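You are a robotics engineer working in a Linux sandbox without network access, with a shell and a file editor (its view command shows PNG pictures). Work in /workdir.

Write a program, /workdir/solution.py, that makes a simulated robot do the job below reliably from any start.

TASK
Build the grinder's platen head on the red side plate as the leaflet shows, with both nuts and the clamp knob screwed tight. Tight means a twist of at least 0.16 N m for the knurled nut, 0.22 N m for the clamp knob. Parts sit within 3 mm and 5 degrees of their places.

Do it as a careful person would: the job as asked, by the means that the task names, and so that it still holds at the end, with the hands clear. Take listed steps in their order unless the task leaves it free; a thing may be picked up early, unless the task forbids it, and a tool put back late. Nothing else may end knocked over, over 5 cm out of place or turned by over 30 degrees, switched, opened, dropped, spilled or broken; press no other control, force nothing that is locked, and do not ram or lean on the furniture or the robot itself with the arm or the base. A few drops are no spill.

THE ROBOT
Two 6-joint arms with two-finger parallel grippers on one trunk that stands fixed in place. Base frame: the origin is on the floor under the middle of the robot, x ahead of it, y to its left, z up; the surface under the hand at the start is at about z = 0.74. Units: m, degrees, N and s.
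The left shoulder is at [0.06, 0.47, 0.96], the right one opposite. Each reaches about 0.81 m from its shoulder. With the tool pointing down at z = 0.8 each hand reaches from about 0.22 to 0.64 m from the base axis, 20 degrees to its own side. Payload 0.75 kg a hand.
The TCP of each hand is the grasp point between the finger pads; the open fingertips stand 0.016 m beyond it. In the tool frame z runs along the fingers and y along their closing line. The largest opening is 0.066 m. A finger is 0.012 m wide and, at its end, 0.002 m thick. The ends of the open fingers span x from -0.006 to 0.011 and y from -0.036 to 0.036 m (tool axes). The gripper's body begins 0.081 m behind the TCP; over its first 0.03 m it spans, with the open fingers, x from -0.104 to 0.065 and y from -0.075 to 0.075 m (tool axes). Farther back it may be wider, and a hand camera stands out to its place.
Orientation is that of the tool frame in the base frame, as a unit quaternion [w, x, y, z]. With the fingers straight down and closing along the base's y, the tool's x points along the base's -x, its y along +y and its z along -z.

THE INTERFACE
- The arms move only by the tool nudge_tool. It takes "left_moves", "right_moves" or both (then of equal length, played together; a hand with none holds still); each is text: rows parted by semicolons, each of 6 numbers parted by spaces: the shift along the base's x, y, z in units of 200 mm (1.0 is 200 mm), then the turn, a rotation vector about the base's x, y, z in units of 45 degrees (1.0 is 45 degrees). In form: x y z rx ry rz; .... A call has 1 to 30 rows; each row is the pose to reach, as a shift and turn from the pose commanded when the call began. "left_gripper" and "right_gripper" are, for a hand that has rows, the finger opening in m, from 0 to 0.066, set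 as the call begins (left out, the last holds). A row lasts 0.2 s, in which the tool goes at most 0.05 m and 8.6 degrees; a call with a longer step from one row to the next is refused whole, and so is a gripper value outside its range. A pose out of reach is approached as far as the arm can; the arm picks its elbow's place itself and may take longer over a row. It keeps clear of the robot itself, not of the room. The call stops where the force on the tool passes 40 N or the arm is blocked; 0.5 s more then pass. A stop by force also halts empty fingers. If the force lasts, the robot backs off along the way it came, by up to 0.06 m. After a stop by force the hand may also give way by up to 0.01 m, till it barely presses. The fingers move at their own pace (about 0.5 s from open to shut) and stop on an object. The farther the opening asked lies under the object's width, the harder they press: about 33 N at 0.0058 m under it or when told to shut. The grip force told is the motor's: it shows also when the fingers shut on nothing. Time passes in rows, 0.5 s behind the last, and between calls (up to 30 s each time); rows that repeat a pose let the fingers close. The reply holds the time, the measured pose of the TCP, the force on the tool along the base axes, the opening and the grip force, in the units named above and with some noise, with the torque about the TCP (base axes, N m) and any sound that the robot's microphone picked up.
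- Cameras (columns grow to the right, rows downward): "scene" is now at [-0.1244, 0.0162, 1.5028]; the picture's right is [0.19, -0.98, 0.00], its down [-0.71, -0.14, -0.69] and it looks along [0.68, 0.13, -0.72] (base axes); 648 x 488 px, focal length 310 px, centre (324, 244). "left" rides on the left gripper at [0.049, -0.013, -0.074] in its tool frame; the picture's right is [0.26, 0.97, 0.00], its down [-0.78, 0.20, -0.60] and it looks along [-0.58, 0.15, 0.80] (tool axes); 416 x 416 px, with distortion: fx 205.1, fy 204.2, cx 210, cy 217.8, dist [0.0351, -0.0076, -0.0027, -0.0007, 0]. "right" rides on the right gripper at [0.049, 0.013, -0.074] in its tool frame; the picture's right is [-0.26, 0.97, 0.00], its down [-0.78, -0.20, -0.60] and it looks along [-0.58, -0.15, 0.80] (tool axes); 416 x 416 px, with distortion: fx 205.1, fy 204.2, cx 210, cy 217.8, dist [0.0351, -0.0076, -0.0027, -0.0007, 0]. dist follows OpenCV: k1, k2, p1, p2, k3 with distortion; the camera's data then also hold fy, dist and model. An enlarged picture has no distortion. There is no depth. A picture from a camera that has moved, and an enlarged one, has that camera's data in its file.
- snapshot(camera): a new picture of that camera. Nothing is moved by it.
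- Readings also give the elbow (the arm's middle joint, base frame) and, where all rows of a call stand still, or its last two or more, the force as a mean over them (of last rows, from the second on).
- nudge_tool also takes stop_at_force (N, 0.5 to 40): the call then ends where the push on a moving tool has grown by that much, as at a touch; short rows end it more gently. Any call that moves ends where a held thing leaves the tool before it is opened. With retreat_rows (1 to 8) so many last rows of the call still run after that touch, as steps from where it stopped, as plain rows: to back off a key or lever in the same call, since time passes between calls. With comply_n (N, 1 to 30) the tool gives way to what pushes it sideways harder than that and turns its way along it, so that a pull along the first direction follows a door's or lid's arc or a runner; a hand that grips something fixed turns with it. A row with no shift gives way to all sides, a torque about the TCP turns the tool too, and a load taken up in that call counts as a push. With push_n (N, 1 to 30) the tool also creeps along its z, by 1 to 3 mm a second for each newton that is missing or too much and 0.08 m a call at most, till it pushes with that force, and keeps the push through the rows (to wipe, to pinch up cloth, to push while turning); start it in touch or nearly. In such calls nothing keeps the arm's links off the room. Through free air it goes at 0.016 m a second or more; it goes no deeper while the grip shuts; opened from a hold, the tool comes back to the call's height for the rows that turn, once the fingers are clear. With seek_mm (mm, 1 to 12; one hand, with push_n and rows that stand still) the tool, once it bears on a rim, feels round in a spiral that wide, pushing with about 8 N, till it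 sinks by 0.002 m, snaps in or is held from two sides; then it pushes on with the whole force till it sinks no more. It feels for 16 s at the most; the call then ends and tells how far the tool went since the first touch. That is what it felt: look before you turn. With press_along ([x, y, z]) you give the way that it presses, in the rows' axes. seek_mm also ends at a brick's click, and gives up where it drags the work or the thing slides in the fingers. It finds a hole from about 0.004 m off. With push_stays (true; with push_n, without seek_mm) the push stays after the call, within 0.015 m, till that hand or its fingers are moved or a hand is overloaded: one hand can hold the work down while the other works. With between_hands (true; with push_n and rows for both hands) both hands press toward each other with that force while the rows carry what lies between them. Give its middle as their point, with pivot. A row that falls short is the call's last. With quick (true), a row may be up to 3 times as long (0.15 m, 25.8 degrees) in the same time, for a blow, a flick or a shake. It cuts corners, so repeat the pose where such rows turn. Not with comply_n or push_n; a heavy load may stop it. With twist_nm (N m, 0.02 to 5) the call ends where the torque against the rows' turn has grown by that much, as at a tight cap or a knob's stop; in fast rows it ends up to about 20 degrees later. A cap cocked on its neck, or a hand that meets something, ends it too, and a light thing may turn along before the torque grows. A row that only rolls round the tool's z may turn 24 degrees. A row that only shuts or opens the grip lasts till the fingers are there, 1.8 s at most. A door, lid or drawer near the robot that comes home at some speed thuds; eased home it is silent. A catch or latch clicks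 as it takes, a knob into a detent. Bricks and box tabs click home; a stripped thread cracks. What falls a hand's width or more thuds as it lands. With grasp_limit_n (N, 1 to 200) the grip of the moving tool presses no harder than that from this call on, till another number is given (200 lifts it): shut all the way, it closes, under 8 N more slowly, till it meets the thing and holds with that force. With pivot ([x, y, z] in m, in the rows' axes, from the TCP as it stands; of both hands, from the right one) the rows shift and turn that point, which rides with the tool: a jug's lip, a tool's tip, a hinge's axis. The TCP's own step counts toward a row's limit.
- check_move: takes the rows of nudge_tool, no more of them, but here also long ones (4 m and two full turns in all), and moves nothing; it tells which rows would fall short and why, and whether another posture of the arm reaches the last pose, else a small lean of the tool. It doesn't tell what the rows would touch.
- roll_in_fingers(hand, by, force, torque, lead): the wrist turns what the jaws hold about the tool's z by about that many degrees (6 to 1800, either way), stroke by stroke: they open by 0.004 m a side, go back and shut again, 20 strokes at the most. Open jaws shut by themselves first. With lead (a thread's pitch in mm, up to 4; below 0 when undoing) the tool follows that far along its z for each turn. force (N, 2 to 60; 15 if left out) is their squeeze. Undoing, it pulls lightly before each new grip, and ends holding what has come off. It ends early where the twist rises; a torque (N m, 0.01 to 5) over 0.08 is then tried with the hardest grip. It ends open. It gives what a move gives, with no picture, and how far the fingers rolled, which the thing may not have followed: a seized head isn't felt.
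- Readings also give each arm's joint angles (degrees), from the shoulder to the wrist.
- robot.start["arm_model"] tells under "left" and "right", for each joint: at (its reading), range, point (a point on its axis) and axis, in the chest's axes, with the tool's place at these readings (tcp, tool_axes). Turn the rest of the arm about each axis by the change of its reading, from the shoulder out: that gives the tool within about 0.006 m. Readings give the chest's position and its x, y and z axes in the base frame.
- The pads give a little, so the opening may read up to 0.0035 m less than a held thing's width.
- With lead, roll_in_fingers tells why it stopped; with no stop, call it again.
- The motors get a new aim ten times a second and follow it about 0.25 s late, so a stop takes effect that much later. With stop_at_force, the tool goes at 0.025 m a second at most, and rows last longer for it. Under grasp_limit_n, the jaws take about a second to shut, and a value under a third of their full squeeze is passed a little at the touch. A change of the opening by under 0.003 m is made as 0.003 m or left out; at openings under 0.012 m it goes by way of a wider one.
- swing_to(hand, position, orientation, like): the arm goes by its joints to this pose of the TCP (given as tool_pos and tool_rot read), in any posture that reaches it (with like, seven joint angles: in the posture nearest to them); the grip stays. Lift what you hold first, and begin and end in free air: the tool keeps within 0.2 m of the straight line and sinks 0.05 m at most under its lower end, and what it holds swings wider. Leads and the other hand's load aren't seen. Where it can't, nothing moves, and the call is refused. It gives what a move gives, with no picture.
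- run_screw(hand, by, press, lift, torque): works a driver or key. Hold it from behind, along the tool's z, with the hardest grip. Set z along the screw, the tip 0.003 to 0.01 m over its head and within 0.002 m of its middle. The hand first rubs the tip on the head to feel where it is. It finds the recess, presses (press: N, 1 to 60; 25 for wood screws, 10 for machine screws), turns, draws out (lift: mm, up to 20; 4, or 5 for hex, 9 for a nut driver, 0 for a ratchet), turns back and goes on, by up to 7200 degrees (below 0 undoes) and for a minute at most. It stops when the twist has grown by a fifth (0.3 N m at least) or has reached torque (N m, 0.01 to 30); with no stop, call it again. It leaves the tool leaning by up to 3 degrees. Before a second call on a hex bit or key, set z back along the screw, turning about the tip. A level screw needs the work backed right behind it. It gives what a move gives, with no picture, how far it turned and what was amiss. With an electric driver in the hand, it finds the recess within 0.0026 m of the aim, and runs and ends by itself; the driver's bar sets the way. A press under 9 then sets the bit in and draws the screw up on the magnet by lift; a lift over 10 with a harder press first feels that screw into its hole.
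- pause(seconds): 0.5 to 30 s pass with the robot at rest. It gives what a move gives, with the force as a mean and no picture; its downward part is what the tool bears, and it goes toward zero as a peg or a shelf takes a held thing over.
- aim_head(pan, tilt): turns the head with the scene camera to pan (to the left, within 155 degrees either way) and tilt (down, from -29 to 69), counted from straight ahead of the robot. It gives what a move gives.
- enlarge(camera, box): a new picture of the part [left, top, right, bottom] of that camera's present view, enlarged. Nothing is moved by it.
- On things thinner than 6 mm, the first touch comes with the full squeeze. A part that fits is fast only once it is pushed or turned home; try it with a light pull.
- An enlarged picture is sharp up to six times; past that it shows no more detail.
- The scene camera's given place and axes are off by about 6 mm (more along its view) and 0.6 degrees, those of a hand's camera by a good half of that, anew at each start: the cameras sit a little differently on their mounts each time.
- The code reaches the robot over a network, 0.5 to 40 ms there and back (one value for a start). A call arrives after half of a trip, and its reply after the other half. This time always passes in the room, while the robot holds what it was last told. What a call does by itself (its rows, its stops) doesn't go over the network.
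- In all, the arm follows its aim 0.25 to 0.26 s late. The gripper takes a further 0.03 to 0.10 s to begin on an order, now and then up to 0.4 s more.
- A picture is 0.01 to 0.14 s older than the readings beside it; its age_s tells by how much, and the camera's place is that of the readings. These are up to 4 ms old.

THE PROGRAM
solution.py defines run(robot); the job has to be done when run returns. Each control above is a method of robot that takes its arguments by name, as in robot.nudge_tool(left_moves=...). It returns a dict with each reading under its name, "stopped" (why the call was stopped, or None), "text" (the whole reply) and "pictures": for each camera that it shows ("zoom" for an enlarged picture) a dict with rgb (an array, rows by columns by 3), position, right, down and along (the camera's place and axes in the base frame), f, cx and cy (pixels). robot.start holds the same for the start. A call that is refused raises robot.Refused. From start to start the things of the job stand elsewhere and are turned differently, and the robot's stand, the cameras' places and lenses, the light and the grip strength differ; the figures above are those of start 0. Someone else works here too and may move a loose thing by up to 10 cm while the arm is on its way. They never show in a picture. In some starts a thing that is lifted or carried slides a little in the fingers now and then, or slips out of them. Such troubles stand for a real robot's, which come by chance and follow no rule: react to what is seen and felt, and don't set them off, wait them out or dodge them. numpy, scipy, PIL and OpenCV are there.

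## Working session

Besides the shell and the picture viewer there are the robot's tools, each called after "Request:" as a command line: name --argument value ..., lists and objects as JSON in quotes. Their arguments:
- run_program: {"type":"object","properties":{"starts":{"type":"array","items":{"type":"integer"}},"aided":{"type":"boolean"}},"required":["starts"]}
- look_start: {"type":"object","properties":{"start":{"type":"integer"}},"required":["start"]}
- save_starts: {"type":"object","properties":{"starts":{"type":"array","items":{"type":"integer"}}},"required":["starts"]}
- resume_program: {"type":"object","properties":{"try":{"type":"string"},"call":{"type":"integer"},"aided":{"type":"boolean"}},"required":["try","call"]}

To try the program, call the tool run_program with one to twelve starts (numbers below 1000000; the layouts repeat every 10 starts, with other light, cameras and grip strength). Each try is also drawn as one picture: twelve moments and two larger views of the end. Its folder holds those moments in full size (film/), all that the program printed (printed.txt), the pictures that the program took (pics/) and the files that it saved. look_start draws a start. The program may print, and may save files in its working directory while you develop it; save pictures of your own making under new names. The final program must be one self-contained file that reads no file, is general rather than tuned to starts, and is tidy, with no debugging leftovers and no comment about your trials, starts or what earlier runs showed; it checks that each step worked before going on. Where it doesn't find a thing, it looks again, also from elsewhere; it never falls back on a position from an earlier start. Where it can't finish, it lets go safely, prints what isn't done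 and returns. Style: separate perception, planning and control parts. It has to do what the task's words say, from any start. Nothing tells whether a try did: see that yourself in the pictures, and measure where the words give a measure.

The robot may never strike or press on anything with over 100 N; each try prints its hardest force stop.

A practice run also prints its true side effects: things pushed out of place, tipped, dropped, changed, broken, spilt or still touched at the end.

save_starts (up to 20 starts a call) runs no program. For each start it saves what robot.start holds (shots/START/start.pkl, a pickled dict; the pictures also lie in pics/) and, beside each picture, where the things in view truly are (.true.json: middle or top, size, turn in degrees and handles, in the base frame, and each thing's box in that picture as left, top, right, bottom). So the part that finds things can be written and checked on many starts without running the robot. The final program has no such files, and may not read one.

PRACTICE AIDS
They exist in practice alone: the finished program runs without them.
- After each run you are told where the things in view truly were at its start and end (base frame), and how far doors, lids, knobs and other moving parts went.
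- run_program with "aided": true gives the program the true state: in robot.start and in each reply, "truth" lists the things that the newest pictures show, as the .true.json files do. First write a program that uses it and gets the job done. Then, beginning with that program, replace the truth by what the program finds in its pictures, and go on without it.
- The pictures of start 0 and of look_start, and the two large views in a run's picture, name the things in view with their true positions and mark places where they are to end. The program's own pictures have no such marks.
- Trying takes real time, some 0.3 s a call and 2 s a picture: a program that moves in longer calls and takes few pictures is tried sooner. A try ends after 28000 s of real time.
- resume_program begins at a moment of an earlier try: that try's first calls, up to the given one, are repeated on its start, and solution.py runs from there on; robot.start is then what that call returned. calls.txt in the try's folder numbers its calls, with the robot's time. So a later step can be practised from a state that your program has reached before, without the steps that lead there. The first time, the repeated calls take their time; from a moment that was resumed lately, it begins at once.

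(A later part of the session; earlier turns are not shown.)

```bash
cd /workdir && cat src/40_perception.py
```

```text
# ======================================================================================
# Perception
# ======================================================================================

TABLE_GREY = 170

Samples = namedtuple("Samples", "points normals cues")
Fit = namedtuple("Fit", "pose quality count information")
Sighting = namedtuple("Sighting", "kind pose score view")


class View:
    """An undistorted picture, its camera's pose and the solids that may hide things in it."""

    def __init__(self, picture, gains=1.0):
        self.rgb = picture["rgb"]  #DBG
        self.image = cv2.GaussianBlur((picture["rgb"] * gains).astype(np.float32), (0, 0), 0.8)
        left, _, right = np.linalg.svd(
            np.column_stack([picture["right"], picture["down"], picture["along"]]))
        self.eye = frame(picture["position"], left @ right)
        self.focal = picture["f"]
        self.centre = np.array([picture["cx"], picture["cy"]]) - 0.5
        self.size = np.array(self.image.shape[1::-1])
        self.screens = []
        self.cache = {}

    def project(self, points):
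        """The pixels of points that are given in the camera's frame."""
        return points[..., :2] / np.maximum(points[..., 2:], MM) * self.focal + self.centre

    def pixels(self, points):
        return self.project(apply(inverse(self.eye), points))

    def shows(self, pixels, margin=3):
        return ((pixels > margin) & (pixels < self.size - 1 - margin)).all(-1)

    def on_level(self, pixels, height):
        """Where the rays through these pixels meet a level plane."""
        flat = (np.asarray(pixels, float) - self.centre) / self.focal
        rays = np.concatenate([flat, np.ones_like(flat[..., :1])], -1) @ self.eye[:3, :3].T
        return self.eye[:3, 3] + rays * (height - self.eye[2, 3]) / np.minimum(rays[..., 2:], -0.05)

    def colour(self, name):
        if name not in self.cache:
            self.cache[name] = colour_map(self.image, name)
        return self.cache[name]

    def blurred(self, blur):
        if blur not in self.cache:
            self.cache[blur] = cv2.GaussianBlur(self.image, (0, 0), blur)
        return self.cache[blur]


def sample(image, pixels):
    """The image's values at a 2-D array of pixels."""
    pixels = pixels.astype(np.float32)
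    return np.concatenate([cv2.remap(image, pixels[k:k + 30000], None, cv2.INTER_LINEAR,
                                     borderMode=cv2.BORDER_REPLICATE)
                           for k in range(0, len(pixels), 30000)])


def ramp(value, low, high):
    return np.clip((value - low) / (high - low), 0, 1)


def white_balance(view):
    """The gains of the three colours that make the table a fixed grey."""
    pixels = view.pixels(grid(np.arange(0.25, 0.8, 0.01), span(0.6, 0.01), (TABLE,)))
    colours = sample(view.image, pixels[view.shows(pixels)][None])[0]
    colours = colours[np.argsort(colours[:, 2])]
    return TABLE_GREY / colours[int(0.6 * len(colours)):int(0.85 * len(colours))].mean(0)


def colour_map(image, name):
    """How surely each pixel has the named colour, from 0 to 1."""
    red, green, blue = np.moveaxis(image, -1, 0)
    light, top = image.mean(-1) / TABLE_GREY, image.max(-1) + 10
    warmth = (red - blue) / top
    hue = (green - blue) / np.maximum(red - blue, 1)        # from 0 for red to 1 for yellow
    maps = {
        "red": lambda: ramp(warmth, 0.35, 0.6) * ramp(hue, 0.35, 0.26),
        "orange": lambda: ramp(warmth, 0.45, 0.6) * ramp(np.abs(hue - 0.4), 0.15, 0.08),
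        "brass": lambda: ramp(warmth, 0.45, 0.62) * ramp(hue, 0.48, 0.56),
        "blue": lambda: ramp(warmth, -0.2, -0.5),
        "black": lambda: ramp(light, 0.42, 0.28) * ramp(np.abs(warmth), 0.5, 0.35),
        "steel": lambda: ramp(np.abs(warmth), 0.28, 0.17) * ramp(light, 0.3, 0.45),
        "grey": lambda: ramp(np.abs(warmth), 0.25, 0.15) * ramp(light, 0.86, 0.72),
    }
    return maps[name]().astype(np.float32)


def hidden(eye, points, solids, margin):
    """Which points lie behind or inside one of the solids, each grown by the margin."""
    result = np.zeros(len(points), bool)
    for planes in solids:
        outside = planes[:, :3] @ eye + planes[:, 3] - margin
        nearing = -(points - eye) @ planes[:, :3].T
        crossing = outside / np.where(np.abs(nearing) < 1e-12, 1e-12, nearing)
        enter = np.where(nearing > -1e-12, crossing, 0).max(1)
        leave = np.where(nearing > -1e-12, 1, crossing).min(1)
        result |= np.maximum(enter, 0) < np.minimum(leave, 1)
    return result


def outline(view, points, spacing):
    """Evenly spaced points, with their normals, on the outline of points in the camera's frame."""
    points = points[points[:, 2] > 10 * MM]
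    if len(points) < 3:
        return np.zeros((0, 3)), np.zeros((0, 2))
    hull = cv2.convexHull(view.project(points).astype(np.float32), returnPoints=False)[:, 0]
    heads, tails = points[hull], points[np.roll(hull, -1)]
    sides = view.project(tails) - view.project(heads)
    lengths = np.linalg.norm(sides, axis=1)
    ends = np.r_[0, np.cumsum(lengths)]
    along = np.arange(spacing / 2, min(ends[-1], 2e4), spacing)
    k = np.searchsorted(ends, along) - 1
    share = ((along - ends[k]) / lengths[k])[:, None]
    share = share * heads[k, 2:] / (share * heads[k, 2:] + (1 - share) * tails[k, 2:])
    return heads[k] * (1 - share) + tails[k] * share, sides[k, ::-1] * [1, -1] / lengths[k, None]


def visible_edges(view, shape, pose, spacing=4):
    """The outline points of a shape, in its own frame, that the view should show."""
    seen = inverse(view.eye) @ pose
    parts = [outline(view, apply(seen, points), spacing) for points, _ in shape.features]
    cues = np.vstack([np.tile(cue, (len(part[0]), 1))
                      for part, (_, cue) in zip(parts, shape.features)])
    points, normals = (np.vstack(column) for column in zip(*parts))
    keep = view.shows(view.project(points))
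    points, normals, cues = apply(inverse(seen), points[keep]), normals[keep], cues[keep]
    keep = ~hidden(inverse(seen)[:3, 3], points, shape.solids, -0.4 * MM)
    keep &= ~hidden(view.eye[:3, 3], apply(pose, points), view.screens, 1 * MM)
    return Samples(points[keep], normals[keep], cues[keep])


def contrast(change, cues):
    """How well a colour change, taken outward over an edge, agrees with the expected one."""
    return np.where(cues.any(-1), -(change * cues).sum(-1), 0.8 * np.linalg.norm(change, axis=-1))


def edge_support(view, pixels, edges, blur):
    """For each row of pixels, how well the picture has the edges there, from 0 to 1."""
    image, step = view.blurred(blur), edges.normals * blur
    change = sample(image, pixels + step) - sample(image, pixels - step)
    strength = np.maximum(contrast(change, edges.cues), 0)
    return (strength / (strength + 16)).mean(-1)


def edge_offsets(view, pixels, edges, reach):
    """How far out along its normal each edge is found within reach, and how surely."""
    steps = np.arange(-reach - 1, reach + 1.01, 0.5)
    lines = pixels[:, None] + steps[:, None] * edges.normals[:, None]
    across = (edges.normals[:, ::-1] * [1, -1])[:, None]
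    profile = sum(sample(view.image, lines + k * across) for k in (-1.2, 0, 1.2)) / 3
    strength = contrast(profile[:, 2:] - profile[:, :-2], edges.cues[:, None])
    before, middle, after = strength[:, :-2], strength[:, 1:-1], strength[:, 2:]
    peaks = middle * ((middle >= before) & (middle > after))
    steps = steps[2:-2]
    best = np.argmax(peaks * np.exp(-0.5 * (steps / (0.7 * reach)) ** 2), 1)
    at = np.arange(len(best)), best
    bend = np.minimum(before[at] - 2 * middle[at] + after[at], -1e-6)
    offsets = steps[best] + np.clip(0.25 * (before[at] - after[at]) / bend, -0.5, 0.5)
    return offsets, ramp(peaks[at], 2, 10)


def refine(views, shape, pose, spread, reaches, prior=None):
    """Fits a shape's pose to the edges in the views.

    The spread tells how far it may shift and turn, in base axes, from the prior pose.
    """
    prior = pose if prior is None else prior
    stiffness = 1 / np.maximum(spread, 1e-7) ** 2
    stray = shape.rough * views[0].focal / np.linalg.norm(pose[:3, 3] - views[0].eye[:3, 3])
    for reach in np.add(reaches, stray):
        rows = []
        for view in views:
            edges = visible_edges(view, shape, pose)
            if len(edges.points) < 4:
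                continue
            points = apply(pose, edges.points)
            pixels = view.pixels(points)
            pull = np.stack([((view.pixels(points + nudge) - pixels) * edges.normals).sum(1) / 1e-6
                             for nudge in np.eye(3) * 1e-6], 1)
            rows.append((np.c_[pull, np.cross(points - pose[:3, 3], pull)],
                         *edge_offsets(view, pixels, edges, reach)))
        if not rows:
            return Fit(pose, 0.0, 0, np.zeros((6, 6)))
        slopes, offsets, sureness = (np.concatenate(column) for column in zip(*rows))
        drift, step = difference(pose, prior), np.zeros(6)
        for _ in range(6):
            weights = sureness / (1 + ((offsets - slopes @ step) / (0.3 * reach)) ** 2) / 4
            information = slopes.T @ (slopes * weights[:, None])
            step = np.linalg.solve(information + np.diag(stiffness),
                                   slopes.T @ (weights * offsets) - stiffness * drift)
        pose = displaced(pose, step)
    agreeing = (np.abs(offsets - slopes @ step) < 1.2 + stray) & (sureness > 0.2)
    return Fit(pose, agreeing.mean(), agreeing.sum(), information)


def sweep(view, shape, pose, moves, blur):
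    """The best edge support after one of these small shifts and turns, and the pose that has it."""
    edges = visible_edges(view, shape, pose, 6)
    if len(edges.points) < 4:
        return 0.0, pose
    edges = Samples(*(column[::len(column) // 150 + 1] for column in edges))
    arms = edges.points @ pose[:3, :3].T
    turns = Rotation.from_rotvec(moves[:, 3:]).as_matrix()
    points = arms @ turns.transpose(0, 2, 1) + (pose[:3, 3] + moves[:, :3])[:, None]
    support = edge_support(view, view.pixels(points), edges, blur)
    return support.max(), displaced(pose, moves[support.argmax()])


def shifts(xs=(0,), ys=(0,), zs=(0,), yaws=(0,)):
    return grid(xs, ys, zs, (0,), (0,), yaws)


def freedom(level, vertical, tilt=0.0, yaw=0.0):
    return np.array([level, level, vertical, tilt, tilt, yaw])


def colour_match(view, kind, pose, places):
    """How well a part, turned as in pose, would explain the colours at each of these places."""
    colours = view.colour(kind.colour)
    inner, outer = (view.pixels(places[:, None] + points @ pose[:3, :3].T)
                    for points in (kind.coloured, kind.plain))
    match = sample(colours, inner).mean(1) - sample(colours, outer).mean(1)
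    return match * view.shows(inner).all(1)


def spot_plate(view):
    """The rough place of the red plate: the largest red patch."""
    count, _, stats, middles = cv2.connectedComponentsWithStats(
        (view.colour("red") > 0.6).astype(np.uint8))
    for k in 1 + np.argsort(-stats[1:count, cv2.CC_STAT_AREA])[:3]:
        place = view.on_level(middles[k], PLATE_TOP)
        distance = np.linalg.norm(place - view.eye[:3, 3])
        if 0.006 < stats[k, cv2.CC_STAT_AREA] * (distance / view.focal) ** 2 < 0.04:
            yield place


def fit_plate(view, place):
    """The plate's pose in a close view from the scene camera, given its rough place."""
    fits = []
    for yaw in span(40 * DEG, 20 * DEG):
        pose = frame(place) @ turn(2, yaw) @ frame((-20 * MM, 0, 0))
        moves = shifts(span(18 * MM, 3 * MM), span(12 * MM, 3 * MM), yaws=span(9 * DEG, 3 * DEG))
        _, pose = sweep(view, Shape(PLATE.features[:1]), pose, moves, 3)
        fits.append(refine([view], PLATE, pose, freedom(20 * MM, 8 * MM, 0.6 * DEG, 0.1),
                           (10, 8, 6, 4, 3, 2)))
    return max(fits, key=lambda fit: fit.quality)


def colour_peaks(view, kind, level, count):
    """The poses on a level where the colours suit a part best."""
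    corners = view.on_level(grid((0, view.size[0]), (0, view.size[1])), level)
    low = np.maximum(corners.min(0), (0.2, -0.65, 0))
    high = np.minimum(corners.max(0), (0.85, 0.65, 1))
    step = 4 * MM if kind is PLATEN else 1.5 * MM
    places = grid(np.arange(low[0], high[0], step), np.arange(low[1], high[1], step), (level,))
    places = places[view.shows(view.pixels(places), -40)]
    if not len(places):
        return
    turns = [turn(2, yaw) for yaw in (span(72 * DEG, 8 * DEG) if kind is PLATEN else (0,))]
    matches = np.array([colour_match(view, kind, pose, places) for pose in turns])
    for _ in range(count):
        k, best = np.unravel_index(matches.argmax(), matches.shape)
        if matches[k, best] < 0.15:
            return
        yield frame(places[best]) @ turns[k], matches[k, best]
        matches[:, apart(places, places[best]) < kind.radius + 6 * MM] = 0


def fit_fingertips(view, opening):
    """The fingertips' true pose in a view whose camera is given in the frame of the tips."""
    shape, near = fingertip_shape(opening), span(9 * MM, 1.5 * MM)
    _, start = sweep(view, shape, np.eye(4), shifts(near, near, near), 3)
    return refine([view], shape, start, freedom(5 * MM, 5 * MM), (8, 5, 3, 2))


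def fit_fixture(views, shape, pose, slack):
    """The apparent pose of the plate and what is on it, seen by a camera off by about slack."""
    view, start = views[0], pose
    blur = 1.0
    if slack > 3 * MM:
        near = span(slack, slack / 9)
        blur = max(1.5, 0.07 * slack * view.focal / np.linalg.norm(pose[:3, 3] - view.eye[:3, 3]))
        _, start = sweep(view, shape, pose, shifts(near, near, span(slack / 2, slack / 4),
                                                   span(3 * slack, 1.5 * slack)), blur)
    spread = freedom(slack, slack, 2 * slack, 2 * slack)
    reaches = (3 * blur + 3, 2 * blur + 3, blur + 3, 3, 2, 2)
    return refine(views, shape, start, spread, reaches, pose)


def tint(view, kind, pose):
    """Whether a part in this pose would have its colour, from 0 to 1."""
    pixels = view.pixels(np.array([apply(pose @ end, kind.coloured) for end in kind.ends]))
    return ramp(sample(view.colour(kind.any_side), pixels).mean(1).max(), 0.1, 0.5)


def fit_part(view, kind, pose, moves, spread):
    """The sighting of a part that is near the given pose, after about one of these moves."""
    size = np.linalg.norm(pose[:3, 3] - view.eye[:3, 3]) / view.focal
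    blur = round(max(np.abs(moves[:, :2]).max() / size / 20, 1.2), 1)
    _, start = sweep(view, kind.shape, pose, moves, blur)
    fit = refine([view], kind.shape, start, spread, (2 * blur + 3, 2 * blur + 2, blur + 2, 2.5, 2))
    score = fit.quality * tint(view, kind, fit.pose) * ramp(fit.count, 5, 15)
    return Sighting(kind, fit.pose if kind is PLATEN else unspun(fit.pose, pose), score, view)


def nearby(kind, slack):
    """The moves of a part that is up to slack off sideways."""
    near = span(slack, max(slack / 12, 0.5 * MM))
    return shifts(near, near, yaws=span(12 * DEG, 3 * DEG) if kind is PLATEN else (0,))


def fit_on_pin(view, kind, seat, reach):
    """The sighting of a part that may be anywhere on its pin, up to reach above its seat."""
    near = span(2 * MM, 1 * MM)
    return max((fit_part(view, kind, raised(seat, height), shifts(near, near, span(4 * MM, 1 * MM)),
                         freedom(2 * MM, 4 * MM, 3 * DEG, 1 * DEG))
                for height in np.arange(0, reach + 4 * MM, 7 * MM)), key=by_score)


def sight_parts(view, kind, count):
    """Sightings of parts that stand as they are laid out: on their pegs or on the table."""
    level = PEG_SEAT if any(kind in kinds for kinds in BOARDS) else TABLE
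    for pose, match in colour_peaks(view, kind, level, count):
        sighting = fit_part(view, kind, pose, nearby(kind, 4 * MM), freedom(4 * MM, 1 * MM, 0, 6 * DEG))
        yield sighting._replace(score=match * sighting.score)


def overlap(a, b):
    """Whether two sightings claim the same pixels."""
    for one, other in ((a, b), (b, a)):
        probes = apply(one.pose, one.kind.coloured)
        solids = other.kind.shape.at(other.pose).solids
        if hidden(one.view.eye[:3, 3], probes, solids, 0).mean() > 0.6:
            return True
    return False


def find_parts(views):
    """The most convincing sightings, no more of a kind than there are."""
    sightings = [sighting for kind, count in STOCK.items() for view in views
                 for sighting in sight_parts(view, kind, 2 * count + 3)]
    found = []
    for sighting in sorted(sightings, key=by_score, reverse=True):
        room = STOCK[sighting.kind] - sum(other.kind is sighting.kind for other in found)
        if room and sighting.score > 0.4 and not any(overlap(sighting, other) for other in found):
            found.append(sighting)
    return found


def busy_spots(view, kind, around, reach):
    """Level places within reach where a part's colour and unexplained edges come together."""
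    step = min(kind.radius, 36 * MM) / 6
    axis = span(reach, step)
    places = around + grid(axis, axis, (0,))
    pixels = view.pixels(places)
    free = view.shows(pixels)
    free[free] = ~hidden(view.eye[:3, 3], places[free], view.screens, 3 * MM)
    blur = round(max(step * view.focal / np.linalg.norm(around - view.eye[:3, 3]) / 4, 0.5), 1)
    slopes = np.gradient(view.blurred(blur), axis=(0, 1))
    edges = ramp(blur * np.sqrt((slopes[0] ** 2 + slopes[1] ** 2).sum(-1)), 2, 12).astype(np.float32)
    colour, detail = (cv2.GaussianBlur(sample(image, pixels.reshape(len(axis), -1, 2))
                                       * free.reshape(len(axis), -1), (0, 0), 3.5).ravel()
                      for image in (view.colour(kind.any_side), edges))
    interest = colour * detail
    while interest.max() > 0.004:
        best = interest.argmax()
        yield places[best]
        interest[apart(places, places[best]) < 7 * step] = 0


def postures(kind):
    """The turns in which a dropped part may come to rest."""
    if kind is PLATEN:
        return [turn(2, yaw) for yaw in np.arange(0, 360, 10) * DEG]
    return [turn(2, 2 * np.pi * k / count) @ turn(1, tilt * DEG)
            for tilt, count in ((0, 1), (22, 7), (45, 13), (68, 17), (85, 29)) for k in range(count)]


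def plausibility(view, kind, pose):
    """From 0 to 1: is a part in this pose in view, and clear of the table and of other things?"""
    skin = apply(pose, kind.skin[::3])
    shown = view.shows(view.pixels(skin)) & ~hidden(view.eye[:3, 3], skin, view.screens, -1 * MM)
    depth = max(-(skin @ planes[:, :3].T + planes[:, 3]).max(1).min() for planes in view.screens + FURNITURE)
    return ramp(shown.mean(), 0.2, 0.7) * ramp(depth, 12 * MM, 5 * MM)


def refit_stray(view, kind, pose, slack):
    """Sightings of a part near this pose. One that may as well stand upright is taken to do so."""
    guesses = [(pose, 8 * DEG, 0.88)] * (kind is not PLATEN)
    if lean(pose) < 25 * DEG:
        guesses.append((frame(apply(pose, kind.middle)) @ turn(2, heading(pose)) @ frame(-kind.middle), 0, 1))
    sightings = []
    for guess, tilt, prior in guesses:
        seen = fit_part(view, kind, guess, nearby(kind, slack), freedom(5 * MM, 5 * MM, tilt, 8 * DEG))
        sightings.append(seen._replace(score=prior * seen.score * plausibility(view, kind, seen.pose)))
    return max(sightings, key=by_score)


def fit_stray(view, kind, place, levels):
    """Sightings, in different postures, of a part that shows at about this place."""
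    step, pixel, centring = min(kind.radius, 40 * MM) / 8, view.pixels(place), frame(-kind.middle)
    shape, lean_by = kind.shape.at(centring), (0,) if kind is PLATEN else span(8 * DEG, 8 * DEG)
    blur = round(max(0.7 * step * view.focal / np.linalg.norm(place - view.eye[:3, 3]), 1.2), 1)

    def best_of(poses, moves, count, unlike):
        swept = [sweep(view, shape, pose, moves, blur) for pose in poses]
        rated = [(support * tint(view, kind, pose @ centring) * plausibility(view, kind, pose @ centring), pose)
                 for support, pose in swept]
        chosen, axis = [], 0 if kind is PLATEN else 2
        for _, pose in sorted(rated, key=first, reverse=True):
            if all(pose[:3, axis] @ other[:3, axis] < np.cos(unlike) for other in chosen):
                chosen.append(pose)
        return chosen[:count]

    poses = [frame(view.on_level(pixel, level - apply(posture @ centring, kind.skin)[:, 2].min())) @ posture
             for level in levels for posture in postures(kind)]
    poses = best_of(poses, shifts(span(8 * step, step), span(8 * step, step)), 14, 2 * DEG)
    near = span(step, step)
    poses = best_of(poses, grid(near, near, span(8 * MM, 4 * MM), lean_by, lean_by, span(8 * DEG, 4 * DEG)),
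                    6, 12 * DEG)
    return [refit_stray(view, kind, pose @ centring, 3 * step) for pose in poses]


def sight_strays(view, kind, bench, around, reach, count):
    """Sightings of a part in any posture, on the table, a board or the plate; the best first."""
    low = busy_spots(view, kind, np.r_[around[:2], PEG_SEAT], reach)
    high = busy_spots(view, kind, np.r_[around[:2], PLATE_TOP + 10 * MM], reach + 20 * MM)
    spots = ([(place, (TABLE, TABLE + 13 * MM)) for place in islice(low, count)]
             + [(place, (PLATE_TOP,)) for place in islice(filter(bench.over_plate, islice(high, 30)), count)])
    return sorted((sighting for spot in spots for sighting in fit_stray(view, kind, *spot)),
                  key=by_score, reverse=True)


def agreed(sightings, views):
    """The posture of a part that suits two views best, as it is fitted in the last of them."""
    pairs = [[refit_stray(view, sighting.kind, sighting.pose, 8 * MM) for view in views] for sighting in sightings]
    return max((second._replace(score=(one.score + second.score) / 2
                                * ramp(abs(one.pose[:3, 2] @ second.pose[:3, 2]), np.cos(35 * DEG), np.cos(12 * DEG)))
                for one, second in pairs), key=by_score)


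def distinct(sightings, last):
    """The fair sightings at separate places; the best, and those near the last known place, first."""
    def middle(sighting):
        return apply(sighting.pose, sighting.kind.middle)

    chosen = []
    for sighting in sorted(sightings, key=lambda each: 0.6 * apart(middle(each), last) - each.score):
        if sighting.score > 0.45 and all(apart(middle(sighting), middle(other)) > 25 * MM for other in chosen):
            chosen.append(sighting)
    return chosen


def bare_table(view, places):
    """For each place, the radius within which the table is bare."""
    radii = np.arange(0, 101, 5)
    discs = places[:, None] + lathe([(radius, 0) for radius in radii], sides=32)
    shades = np.log(sample(view.image, view.pixels(discs)) + 6)
    shades -= np.median(shades.reshape(-1, 3), axis=0)
    bare = (np.abs(shades.mean(-1)) < 0.3) & (np.ptp(shades, axis=-1) < 0.16)
    rings = bare.reshape(len(places), len(radii), 32).sum(-1) >= 31
    return np.cumprod(rings, axis=1).sum(1) * 5 * MM - 5 * MM
```

```bash
cd /workdir && cat src/50_planning.py src/60_control.py
```

```text
# ======================================================================================
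# Planning
# ======================================================================================

WIDEST = 0.066
HOVER = 16 * MM
SEATED = 2.8 * MM               # how far the rim of a seated part may seem to stand proud
CRUISE = TABLE + 105 * MM       # above every loose part
LONGEST_STROKE = 150 * DEG
HOPELESS = 1000                 # the cost of a plan that would run into something
LEAFLET = 0.72                  # the hands stay nearer than the stand at the back

# The pitch of a thread, how far a part runs down it and the twist that makes the part tight.
Thread = namedtuple("Thread", "pitch travel torque")
THREADS = {NUT: Thread(1.5 * MM, 9 * MM, 0.16), KNOB: Thread(1.25 * MM, 7.5 * MM, 0.22)}

# How high above a part's underside the fingertips hold it.
HOLDS = {SPACER: 3.5 * MM, BEARING: 4.3 * MM, SLEEVE: 20 * MM, BLACK_WHEEL: 26 * MM,
         BLUE_WHEEL: 26 * MM, WASHER: 0, NUT: 2.5 * MM, KNOB: 63 * MM, PLATEN: 42 * MM}

# A goal for a part: its pose there, how far above that it starts onto its pin, and its thread.
# A spot on the table has no pin.
Seat = namedtuple("Seat", "pose entry thread")

# How a hand carries a part: the part's poses at both ends; the hand's pose in the part's frame
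# as the fingers shut and as they hold it; their opening; the angle of one stroke of screwing.
Carry = namedtuple("Carry", "cost side source goal approach grasp opening stroke")


def assembly_steps(plate):
    """The leaflet's steps in their order, as (kind, where, seat)."""
    def seat(kind, where, height, pin):
        return Seat(plate @ frame(where + UP * height), pin - height, THREADS.get(kind))

    wheels = {"left": BLACK_WHEEL, "right": BLUE_WHEEL}
    steps = []
    for kind, height in ((SPACER, 0), (BEARING, 12), (SLEEVE, 22), (None, 16),
                         (BEARING, 58), (WASHER, 68), (NUT, 73.5)):
        for side, axle in AXLES.items():
            part = kind or wheels[side]
            steps.append((part, "on the %s axle" % side, seat(part, axle, height * MM, AXLE_TOP)))
    return steps + [(PLATEN, "on its pins", seat(PLATEN, STUD, 0, STUD_TOP)),
                    (KNOB, "on the stud", seat(KNOB, STUD, PLATEN_FOOT, STUD_TOP))]


def grip_width(kind):
    return 6 * MM if kind is PLATEN else 2 * kind.radius


def hand_pose(position, azimuth, tilt):
    """Fingers down, the camera looking toward the azimuth, the tips leaning that way by tilt."""
    return frame(position) @ turn(2, azimuth) @ turn(1, np.pi - tilt)


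def bearing_to(calibration, place):
    """The azimuth of a place as seen from an arm's shoulder."""
    x, y, _ = place - calibration.kinematics.shoulder
    return np.arctan2(y, x)


def clearances(points, solids, margins=0.0):
    """How far the points, less their margins, stay beside or above each solid."""
    return np.array([((points @ planes[:, :3].T + planes[:, 3])[:, planes[:, 2] > -0.5].max(1) - margins).min()
                     for planes in solids])


def ring_grasp(kind, tilt):
    """The hand's pose, in a round part's frame, with the fingers at this angle to its axis."""
    if abs(tilt) > 60 * DEG:
        return hand_pose(kind.middle + (min(kind.radius - 4 * MM, 8 * MM), 0, 0), 0, tilt)
    pad, most = min((kind.height - HOLDS[kind]) / 2, 6 * MM), kind.radius - 5.5 * MM
    return hand_pose((np.clip(pad * np.tan(tilt), -most, most), 0, HOLDS[kind] + 4 * MM * abs(np.sin(tilt))),
                     0, tilt)


class Planner:
    """Finds the least awkward way for one arm to carry one part to a seat."""

    def __init__(self, side, calibration, bench, thing):
        self.side, self.calibration, self.thing, self.misses = side, calibration, thing, bench.misses
        self.obstacles = bench.obstacles(thing)
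        self.opening = min(max(grip_width(thing.kind) + 14 * MM, 32 * MM), WIDEST)
        self.points = hand_points(self.opening)
        self.margins = np.minimum(3 * MM - 0.12 * self.points[:, 2], 10 * MM)
        self.takes = {}

    def cost(self, pose, rise, ease):
        """How awkward a hand pose is, with the way up from it; ease is the reserve to aim at."""
        if pose[2, 2] > -np.cos(57 * DEG) or abs(pose[2, 1]) > 0.5:
            return np.inf
        spare = min(reserve(self.calibration.joints(raised(pose, height))) for height in (0, rise))
        if spare < 4 * DEG:
            return np.inf
        body = apply(pose, self.points)
        cuts = -clearances(body, self.obstacles, self.margins)
        crowding = (np.maximum(cuts, 0) / (2 * MM)) ** 2 + (np.maximum(cuts - 5 * MM, 0) / (0.3 * MM)) ** 2
        overhang = max(body[:, 0].max() - max(pose[0, 3] + 0.04, 0.62), 0)
        return crowding.sum() + (max(ease - spare, 0) / (6 * DEG)) ** 2 + (overhang / 0.025) ** 2

    def take_cost(self, pose):
        again = sum(12 * np.exp(-np.sum((difference(pose, miss) / np.repeat([20 * MM, 25 * DEG], 3)) ** 2))
                    for miss in self.misses)
        return again + self.cost(pose, self.thing.skin[:, 2].max() - pose[2, 3] + 2 * HOVER, 22 * DEG)

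    def put_cost(self, pose, seat):
        return self.cost(pose, seat.entry + HOVER, (36 if seat.entry else 22) * DEG)

    def turn_cost(self, pose):
        """The cost of fingers that do not close level, or not across the arm's line."""
        aside = np.angle(complex(pose[1, 1], -pose[0, 1]) / np.exp(1j * bearing_to(self.calibration, pose[:3, 3])))
        return (aside / (60 * DEG)) ** 2 + (pose[2, 1] / 0.1) ** 2

    def best_source(self, tilt):
        """The cost and the frame in which a round part is best taken."""
        if tilt not in self.takes:
            grasp = ring_grasp(self.thing.kind, tilt)
            poses = [self.thing.pose @ end @ turn(2, roll)
                     for end in self.thing.kind.ends for roll in np.arange(0, 360, 10) * DEG]
            self.takes[tilt] = min(((self.take_cost(pose @ grasp) + self.turn_cost(pose @ grasp), pose)
                                    for pose in poses), key=first)
        return self.takes[tilt]

    def best_goal(self, grasp, seat):
        """The cost, the pose and the stroke for a round part at its seat."""
        centre = frame(apply(seat.pose, self.thing.kind.middle))
        bearing = bearing_to(self.calibration, centre[:3, 3])
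        poses = [centre @ turn(2, bearing + aside) @ inverse(centre) @ seat.pose
                 for aside in span((120 if seat.entry else 170) * DEG, 10 * DEG)]
        costs = np.array([self.put_cost(pose @ grasp, seat) + self.turn_cost(pose @ grasp) for pose in poses])
        counts = range(4, int(round(LONGEST_STROKE / (10 * DEG))) + 1) if seat.thread else (0,)
        cost, last, count = min((costs[k - count:k + 1].max() + (count and (20 / count) ** 2), k, count)
                                for count in counts for k in range(count, len(costs)))
        return cost, poses[last], count * 10 * DEG

    def ring_plans(self, seat):
        tilts, best = (0, 8, 15, 22, 29, 36, -10), np.inf
        if lean(seat.pose) > 45 * DEG:
            tilts = (90, 70, 110)
        elif self.thing.leaning:
            tilts = (0, 12, -12, 24, -24, 36, -36, 45, -45, 54, -54)
        for tilt in np.array(tilts) * DEG:
            grasp = ring_grasp(self.thing.kind, tilt)
            slant = ((np.pi - lean(seat.pose @ grasp)) / (10 * DEG)) ** 2
            take, source = self.best_source(tilt) if slant < best else (np.inf, None)
            if take + slant < best:
                put, goal, stroke = self.best_goal(grasp, seat)
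                best = min(best, take + put + slant)
                yield Carry(take + put + slant, self.side, source, goal, grasp, grasp, self.opening, stroke)

    def platen_plans(self, seat):
        """The fingers pinch the platen's face; to reach farther, they may tip it as they shut."""
        pinch, source = np.array([PLATEN_FACE, 0, HOLDS[PLATEN]]), self.thing.pose
        for azimuth, tilt in grid((90, -90), (-10, 0, 10, 20, 30, 40, 48)) * DEG:
            grasp = hand_pose(pinch, azimuth, tilt)
            put = self.put_cost(seat.pose @ grasp, seat) + (tilt / (15 * DEG)) ** 2
            for tip in np.array([0, 7, 14, 21, 28]) * DEG:
                approach = frame(pinch) @ turn(1, -tip) @ frame(-pinch) @ grasp
                cost = put + self.take_cost(source @ approach) + (tip / (5 * DEG)) ** 2
                yield Carry(cost, self.side, source, seat.pose, approach, grasp, self.opening, 0.0)

    def plan(self, seat):
        plans = self.platen_plans if self.thing.kind is PLATEN else self.ring_plans
        return min(plans(seat), key=first, default=Carry(np.inf, *[None] * 7))


def staging_seats(bench, thing):
    """Bare spots on the table to put a part down on; either hand gets at the first of them."""
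    kind, spots = thing.kind, bench.free_spots
    room = spots[:, 2] - kind.radius
    for other in bench.having("loose"):
        if other is not thing:
            room = np.minimum(room, apart(spots[:, None], other.skin).min(1) - kind.radius)
    reach = np.hypot(spots[:, 0] - 0.06, np.abs(spots[:, 1]) + 0.47)
    cost = (np.maximum(50 * MM - room, 0) / (10 * MM)) ** 2 + np.minimum(np.maximum(reach - 0.53, 0) / 0.02, 5) ** 2
    for _ in range(4 if thing.leaning else 1):
        spot = np.r_[spots[cost.argmin(), :2], TABLE]
        cost[apart(spots, spot) < 0.1] = np.inf
        yield Seat(frame(spot), 0.0, None)
        if thing.leaning:
            lying = turn(1, 90 * DEG) @ frame(-kind.middle)
            yield Seat(frame(spot + kind.radius * UP) @ lying, 0.0, None)


def choose_carry(calibrations, bench, things, seat):
    """Which of these parts goes next, how and where to: to the seat, or to a spot on the way."""
    options = []
    for thing in things:
        planners = [Planner(side, calibration, bench, thing) for side, calibration in calibrations.items()]
        if not thing.leaning:
            options += [(carry.cost, thing, carry, seat) for carry in (each.plan(seat) for each in planners)]
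        others = replace(bench, things=[other for other in bench.things if other is not thing], misses=[])
        for staging in staging_seats(bench, thing):
            staged = Thing(thing.kind, staging.pose)
            onward = 25 + 100 * staged.leaning if thing.leaning else 25 + min(
                Planner(side, calibration, others, staged).plan(seat).cost for side, calibration in calibrations.items())
            if onward < min(map(first, options), default=np.inf):
                options += [(carry.cost + onward, thing, carry, staging)
                            for carry in (each.plan(staging) for each in planners)]
    cost, thing, carry, goal = min(options, key=first)
    if cost > HOPELESS:
        raise Trouble("no hand gets at the %s" % thing.kind.name)
    return thing, carry, goal


def vantage(calibration, obstacles, target, distance, earlier):
    """The cost and the pose of a hand that points at a target and sees it, unlike earlier eyes."""
    options, points = [(np.inf, None)], hand_points(WIDEST)
    probes = target + block((-10, 10), (-10, 10), (5,))
    seen_from = [(eye - target) / np.linalg.norm(eye - target) for eye in earlier]
    for aside, tilt, back in grid(span(120, 30), (-10, 5, 20, 35, 50), (0, 40, 100)) * (DEG, DEG, MM):
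        pose = hand_pose(target, bearing_to(calibration, target) + aside, tilt) @ frame(-(distance + back) * UP)
        spare = reserve(calibration.joints(pose))
        body = apply(pose, points)
        if spare > 6 * DEG and body[:, 0].max() < LEAFLET and clearances(body, obstacles).min() > 15 * MM:
            eye = (pose @ inverse(calibration.tips_in_camera))[:3, 3]
            ray = (eye - target) / np.linalg.norm(eye - target)
            cost = (20 * hidden(eye, probes, obstacles, 0).mean() + ((tilt - 15 * DEG) / (25 * DEG)) ** 2
                    + (aside / (80 * DEG)) ** 2 + (max(20 * DEG - spare, 0) / (8 * DEG)) ** 2 + back / (20 * MM)
                    + sum(8 * np.exp(8 * (ray @ other - 1)) for other in seen_from))
            options.append((cost, pose))
    return min(options, key=first)


def within_reach(calibration, pose):
    """The pose, drawn toward the shoulder as far as is needed."""
    angle = bearing_to(calibration, pose[:3, 3])
    inward = frame(-4 * MM * np.array([np.cos(angle), np.sin(angle), 0]))
    for _ in range(40):
        if reserve(calibration.joints(pose)) > 3 * DEG:
            break
        pose = inward @ pose
    return pose


def route(calibration, obstacles, points, start, goal):
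    """Hand poses that lead up from the start, over everything in the way and down to the goal."""
    def climb(pose, top):
        heights = np.linspace(0, top - pose[2, 3], int((top - pose[2, 3]) / (15 * MM)) + 2)
        return [pose] + [within_reach(calibration, raised(pose, height)) for height in heights[1:]]

    begin, end = calibration.joints(start), calibration.joints(goal)
    count = int(max(np.linalg.norm(goal[:3, 3] - start[:3, 3]) / 0.03,
                    np.abs(end - begin).max() / (6 * DEG))) + 1
    arc = [calibration.tips(begin + (end - begin) * k / count) for k in range(count + 1)]
    hang = max(pose[2, 3] - apply(pose, points)[:, 2].min() for pose in arc)
    for floor in np.arange(CRUISE + hang, 1.08, 10 * MM):
        heights = np.maximum(np.linspace(start[2, 3], goal[2, 3], count + 1), floor)
        way = [within_reach(calibration, raised(pose, height - pose[2, 3]))
               for pose, height in zip(arc, heights)]
        steps = [pose for a, b in zip(way, way[1:]) for pose in between(a, b, 12 * MM, 6 * DEG)]
        if all(clearances(apply(pose, points), obstacles).min() > 12 * MM for pose in steps):
            break
    return climb(start, heights[0])[1:] + way + climb(goal, heights[-1])[::-1]
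# ======================================================================================
# Control
# ======================================================================================

# How far each joint sags and sticks: by itself, per N m of the arm's weight and per N m of a load.
SAG = np.array([[0, 0, 0, 0, 0, 0], [0, 0.145, 0.14, 0.8, 0.8, 0], [0, 0.26, 0.08, 0.3, 0.3, 0]]) * DEG
STICTION = np.array([[0.27, 0.29, 0.42, 0.05, 0.15, 0.2], [0, 0.055, 0, 0, 0, 0], [0, 0.09, 0.03, 0, 0, 0]]) * DEG
LEARNING_RATES = np.array([0.4, 0.55, 0.25, 0.12, 0.12, 0.12])


def reading_pose(reply, side):
    w, x, y, z = reply[side + "_tool_rot"]
    return frame(reply[side + "_tool_pos"], Rotation.from_quat([x, y, z, w]).as_matrix())


class Camera:
    """Takes enlarged pictures of places in the room."""

    def __init__(self, robot, name):
        self.robot, self.name = robot, name
        self.lens = View(robot.start["pictures"][name])
        self.gains = white_balance(self.lens)

    def photo(self, eye, points=None):
        """A view that holds the points, or the whole picture, for a camera that is at eye."""
        size = self.lens.size.astype(float)
        box = np.r_[0, 0, size]
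        if points is not None:
            pixels = np.clip(self.lens.project(apply(inverse(eye), points)), 0, size)
            half = size / 2 * np.clip((np.ptp(pixels, axis=0) / size).max(), 1 / 6, 1)
            middle = np.clip((pixels.min(0) + pixels.max(0)) / 2, half, size - half)
            box = np.clip(np.r_[middle - half, middle + half], 0, np.r_[size, size])
        reply = self.robot.enlarge(camera=self.name, box=box.round(1).tolist())
        return View(reply["pictures"]["zoom"], self.gains)


class Arm:
    """Moves a hand's fingertips to true poses, allowing for sag and friction in the joints."""

    def __init__(self, robot, side):
        self.robot, self.side = robot, side
        self.kinematics = Kinematics(side)
        self.camera = Camera(robot, side)
        tool = reading_pose(robot.start, side)
        self.calibration = Calibration(self.kinematics, inverse(tool) @ self.camera.lens.eye)
        self.local = np.eye(4)      # a correction that holds near the last sighting
        self.leads = np.zeros((2, 6))       # learned extra aim of each joint, going down and up
        self.burden = 0.0           # the mass that the hand bears
        self.load = None            # the part in the hand
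        self.held = None            # its pose in the frame of the fingertips
        self.take(robot.start)
        self.aim = self.joints
        self.sure = False           # whether the aim is known to be the robot's own

    def take(self, reply):
        """Takes in the readings. The tool's pose is told more finely than the joint angles."""
        rough = np.delete(reply[self.side + "_joint angles"], 2) * DEG
        weights = np.array([10.0] * 3 + [0.75] * 3)
        slopes = self.kinematics.jacobian(rough) * weights[:, None]
        miss = difference(reading_pose(reply, self.side), self.kinematics.tool(rough)) * weights
        self.joints = rough + np.linalg.solve(slopes.T @ slopes + np.eye(6), slopes.T @ miss)
        self.opening = reply[self.side + "_opening"]
        self.reply = reply

    @property
    def eye(self):
        return self.local @ self.calibration.camera(self.joints)

    @property
    def tips(self):
        return self.eye @ self.calibration.tips_in_camera

    def joints_for(self, tips):
        return self.calibration.joints(inverse(self.local) @ tips)

    def aim_for(self, joints, ways=np.zeros(6)):
        """The aim that brings the joints to these angles, each moving its way (-1, 0 or 1)."""
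        torques = np.array([np.ones(6), self.kinematics.weight_torques(joints),
                            -9.81 * self.burden * self.kinematics.jacobian(joints)[2]])
        lead = self.leads.mean(0) + ways * (self.leads[1] - self.leads[0]) / 2
        return joints - (SAG * torques).sum(0) + ways * (STICTION * np.abs(torques)).sum(0) + lead

    def swing(self, tips):
        """Goes to a pose in free air by an absolute order, after which the aim is known."""
        joints = self.aim_for(self.joints_for(tips))
        tool = self.kinematics.tool(joints)
        x, y, z, w = Rotation.from_matrix(tool[:3, :3]).as_quat().tolist()
        try:
            self.take(self.robot.swing_to(hand=self.side, position=tool[:3, 3].tolist(),
                                          orientation=[w, x, y, z],
                                          like=(np.insert(joints, 2, 0) / DEG).tolist()))
        except self.robot.Refused:
            return
        self.sure = not self.reply["stopped"]
        self.aim = joints if self.sure else self.joints

    def send(self, aims, opening=None):
        """Plays the joint aims as rows."""
        options = {} if opening is None else {self.side + "_gripper": float(opening)}
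        path, last = [], self.aim
        for aim in aims:
            step = difference(self.kinematics.tool(aim), self.kinematics.tool(last))
            count = int(max(np.linalg.norm(step[:3]) / 0.045, np.linalg.norm(step[3:]) / (8 * DEG))) + 1
            path += [last + (aim - last) * k / count for k in range(1, count + 1)]
            last = aim
        for k in range(0, len(path), 30):
            origin = self.kinematics.tool(self.aim)
            rows = [difference(self.kinematics.tool(aim), origin) / np.repeat([0.2, 45 * DEG], 3)
                    for aim in path[k:k + 30]]
            moves = "; ".join(" ".join("%.6f" % value for value in row) for row in rows)
            self.take(self.robot.nudge_tool(**{self.side + "_moves": moves}, **options))
            self.aim = path[k:k + 30][-1]
            self.sure &= "out of reach" not in self.reply["text"]
            if self.reply["stopped"]:
                self.aim, self.sure = self.joints, False
                raise Trouble("the %s hand was stopped: %s" % (self.side, self.reply["stopped"]))

    def follow(self, poses, free=True, opening=None):
        """Moves the fingertips through the poses, one a row; free if nothing is touched."""
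        start, last, ways, aims = self.joints, self.joints, np.zeros(6), []
        for pose in poses:
            target = self.joints_for(pose)
            if reserve(target) < -2 * DEG:
                raise Trouble("a pose is out of the %s arm's reach" % self.side)
            moving = np.abs(target - last) > 0.04 * DEG
            ways, last = np.where(moving, np.sign(target - last), ways), np.where(moving, target, last)
            aims.append(self.aim_for(last, ways))
        aims += [aims[-1], aims[-1], self.aim_for(last)] if free else [aims[-1]]
        self.send(aims, opening)
        note("follow", side=self.side, start=start, q=self.joints, target=last, aim=self.aim, ways=ways, droop=self.leads.mean(0), leads=self.leads, stiction=np.abs(self.aim_for(last, ways) - self.aim_for(last)), burden=self.burden, n=len(poses), free=free, err=difference(self.tips, poses[-1]), reply=self.reply)  #DBG
        if free and self.sure:
            short = np.clip(last - self.joints, -0.5 * DEG, 0.5 * DEG) * [ways < 0, ways > 0]
            self.leads = np.clip(0.97 * self.leads + LEARNING_RATES * short, -0.6 * DEG, 0.6 * DEG)

    def line(self, pose, step=8 * MM, free=True):
        self.follow(between(self.tips, pose, step, 3 * DEG), free)

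    def settle(self, pose, level=0.9 * MM, vertical=2 * MM):
        """Goes straight to a pose in free air, and again until it is near enough."""
        for attempt in range(7):
            miss = difference(pose, self.tips)
            error = max(np.linalg.norm(miss[:2]) / level, abs(miss[2]) / vertical,
                        np.linalg.norm(miss[3:]) / (0.8 * DEG))
            if error < 1 + 0.15 * max(attempt - 2, 0):
                return True
            self.line(pose)
        self.sure = False
        return error < 3

    def grip(self, opening):
        self.send([self.aim] * 4, opening)

    def photo(self, points=None, screens=()):
        view = self.camera.photo(self.eye, points)
        view.eye = self.eye
        view.screens = hand_shape(self.opening).at(self.tips).solids + list(screens)
        return view
```

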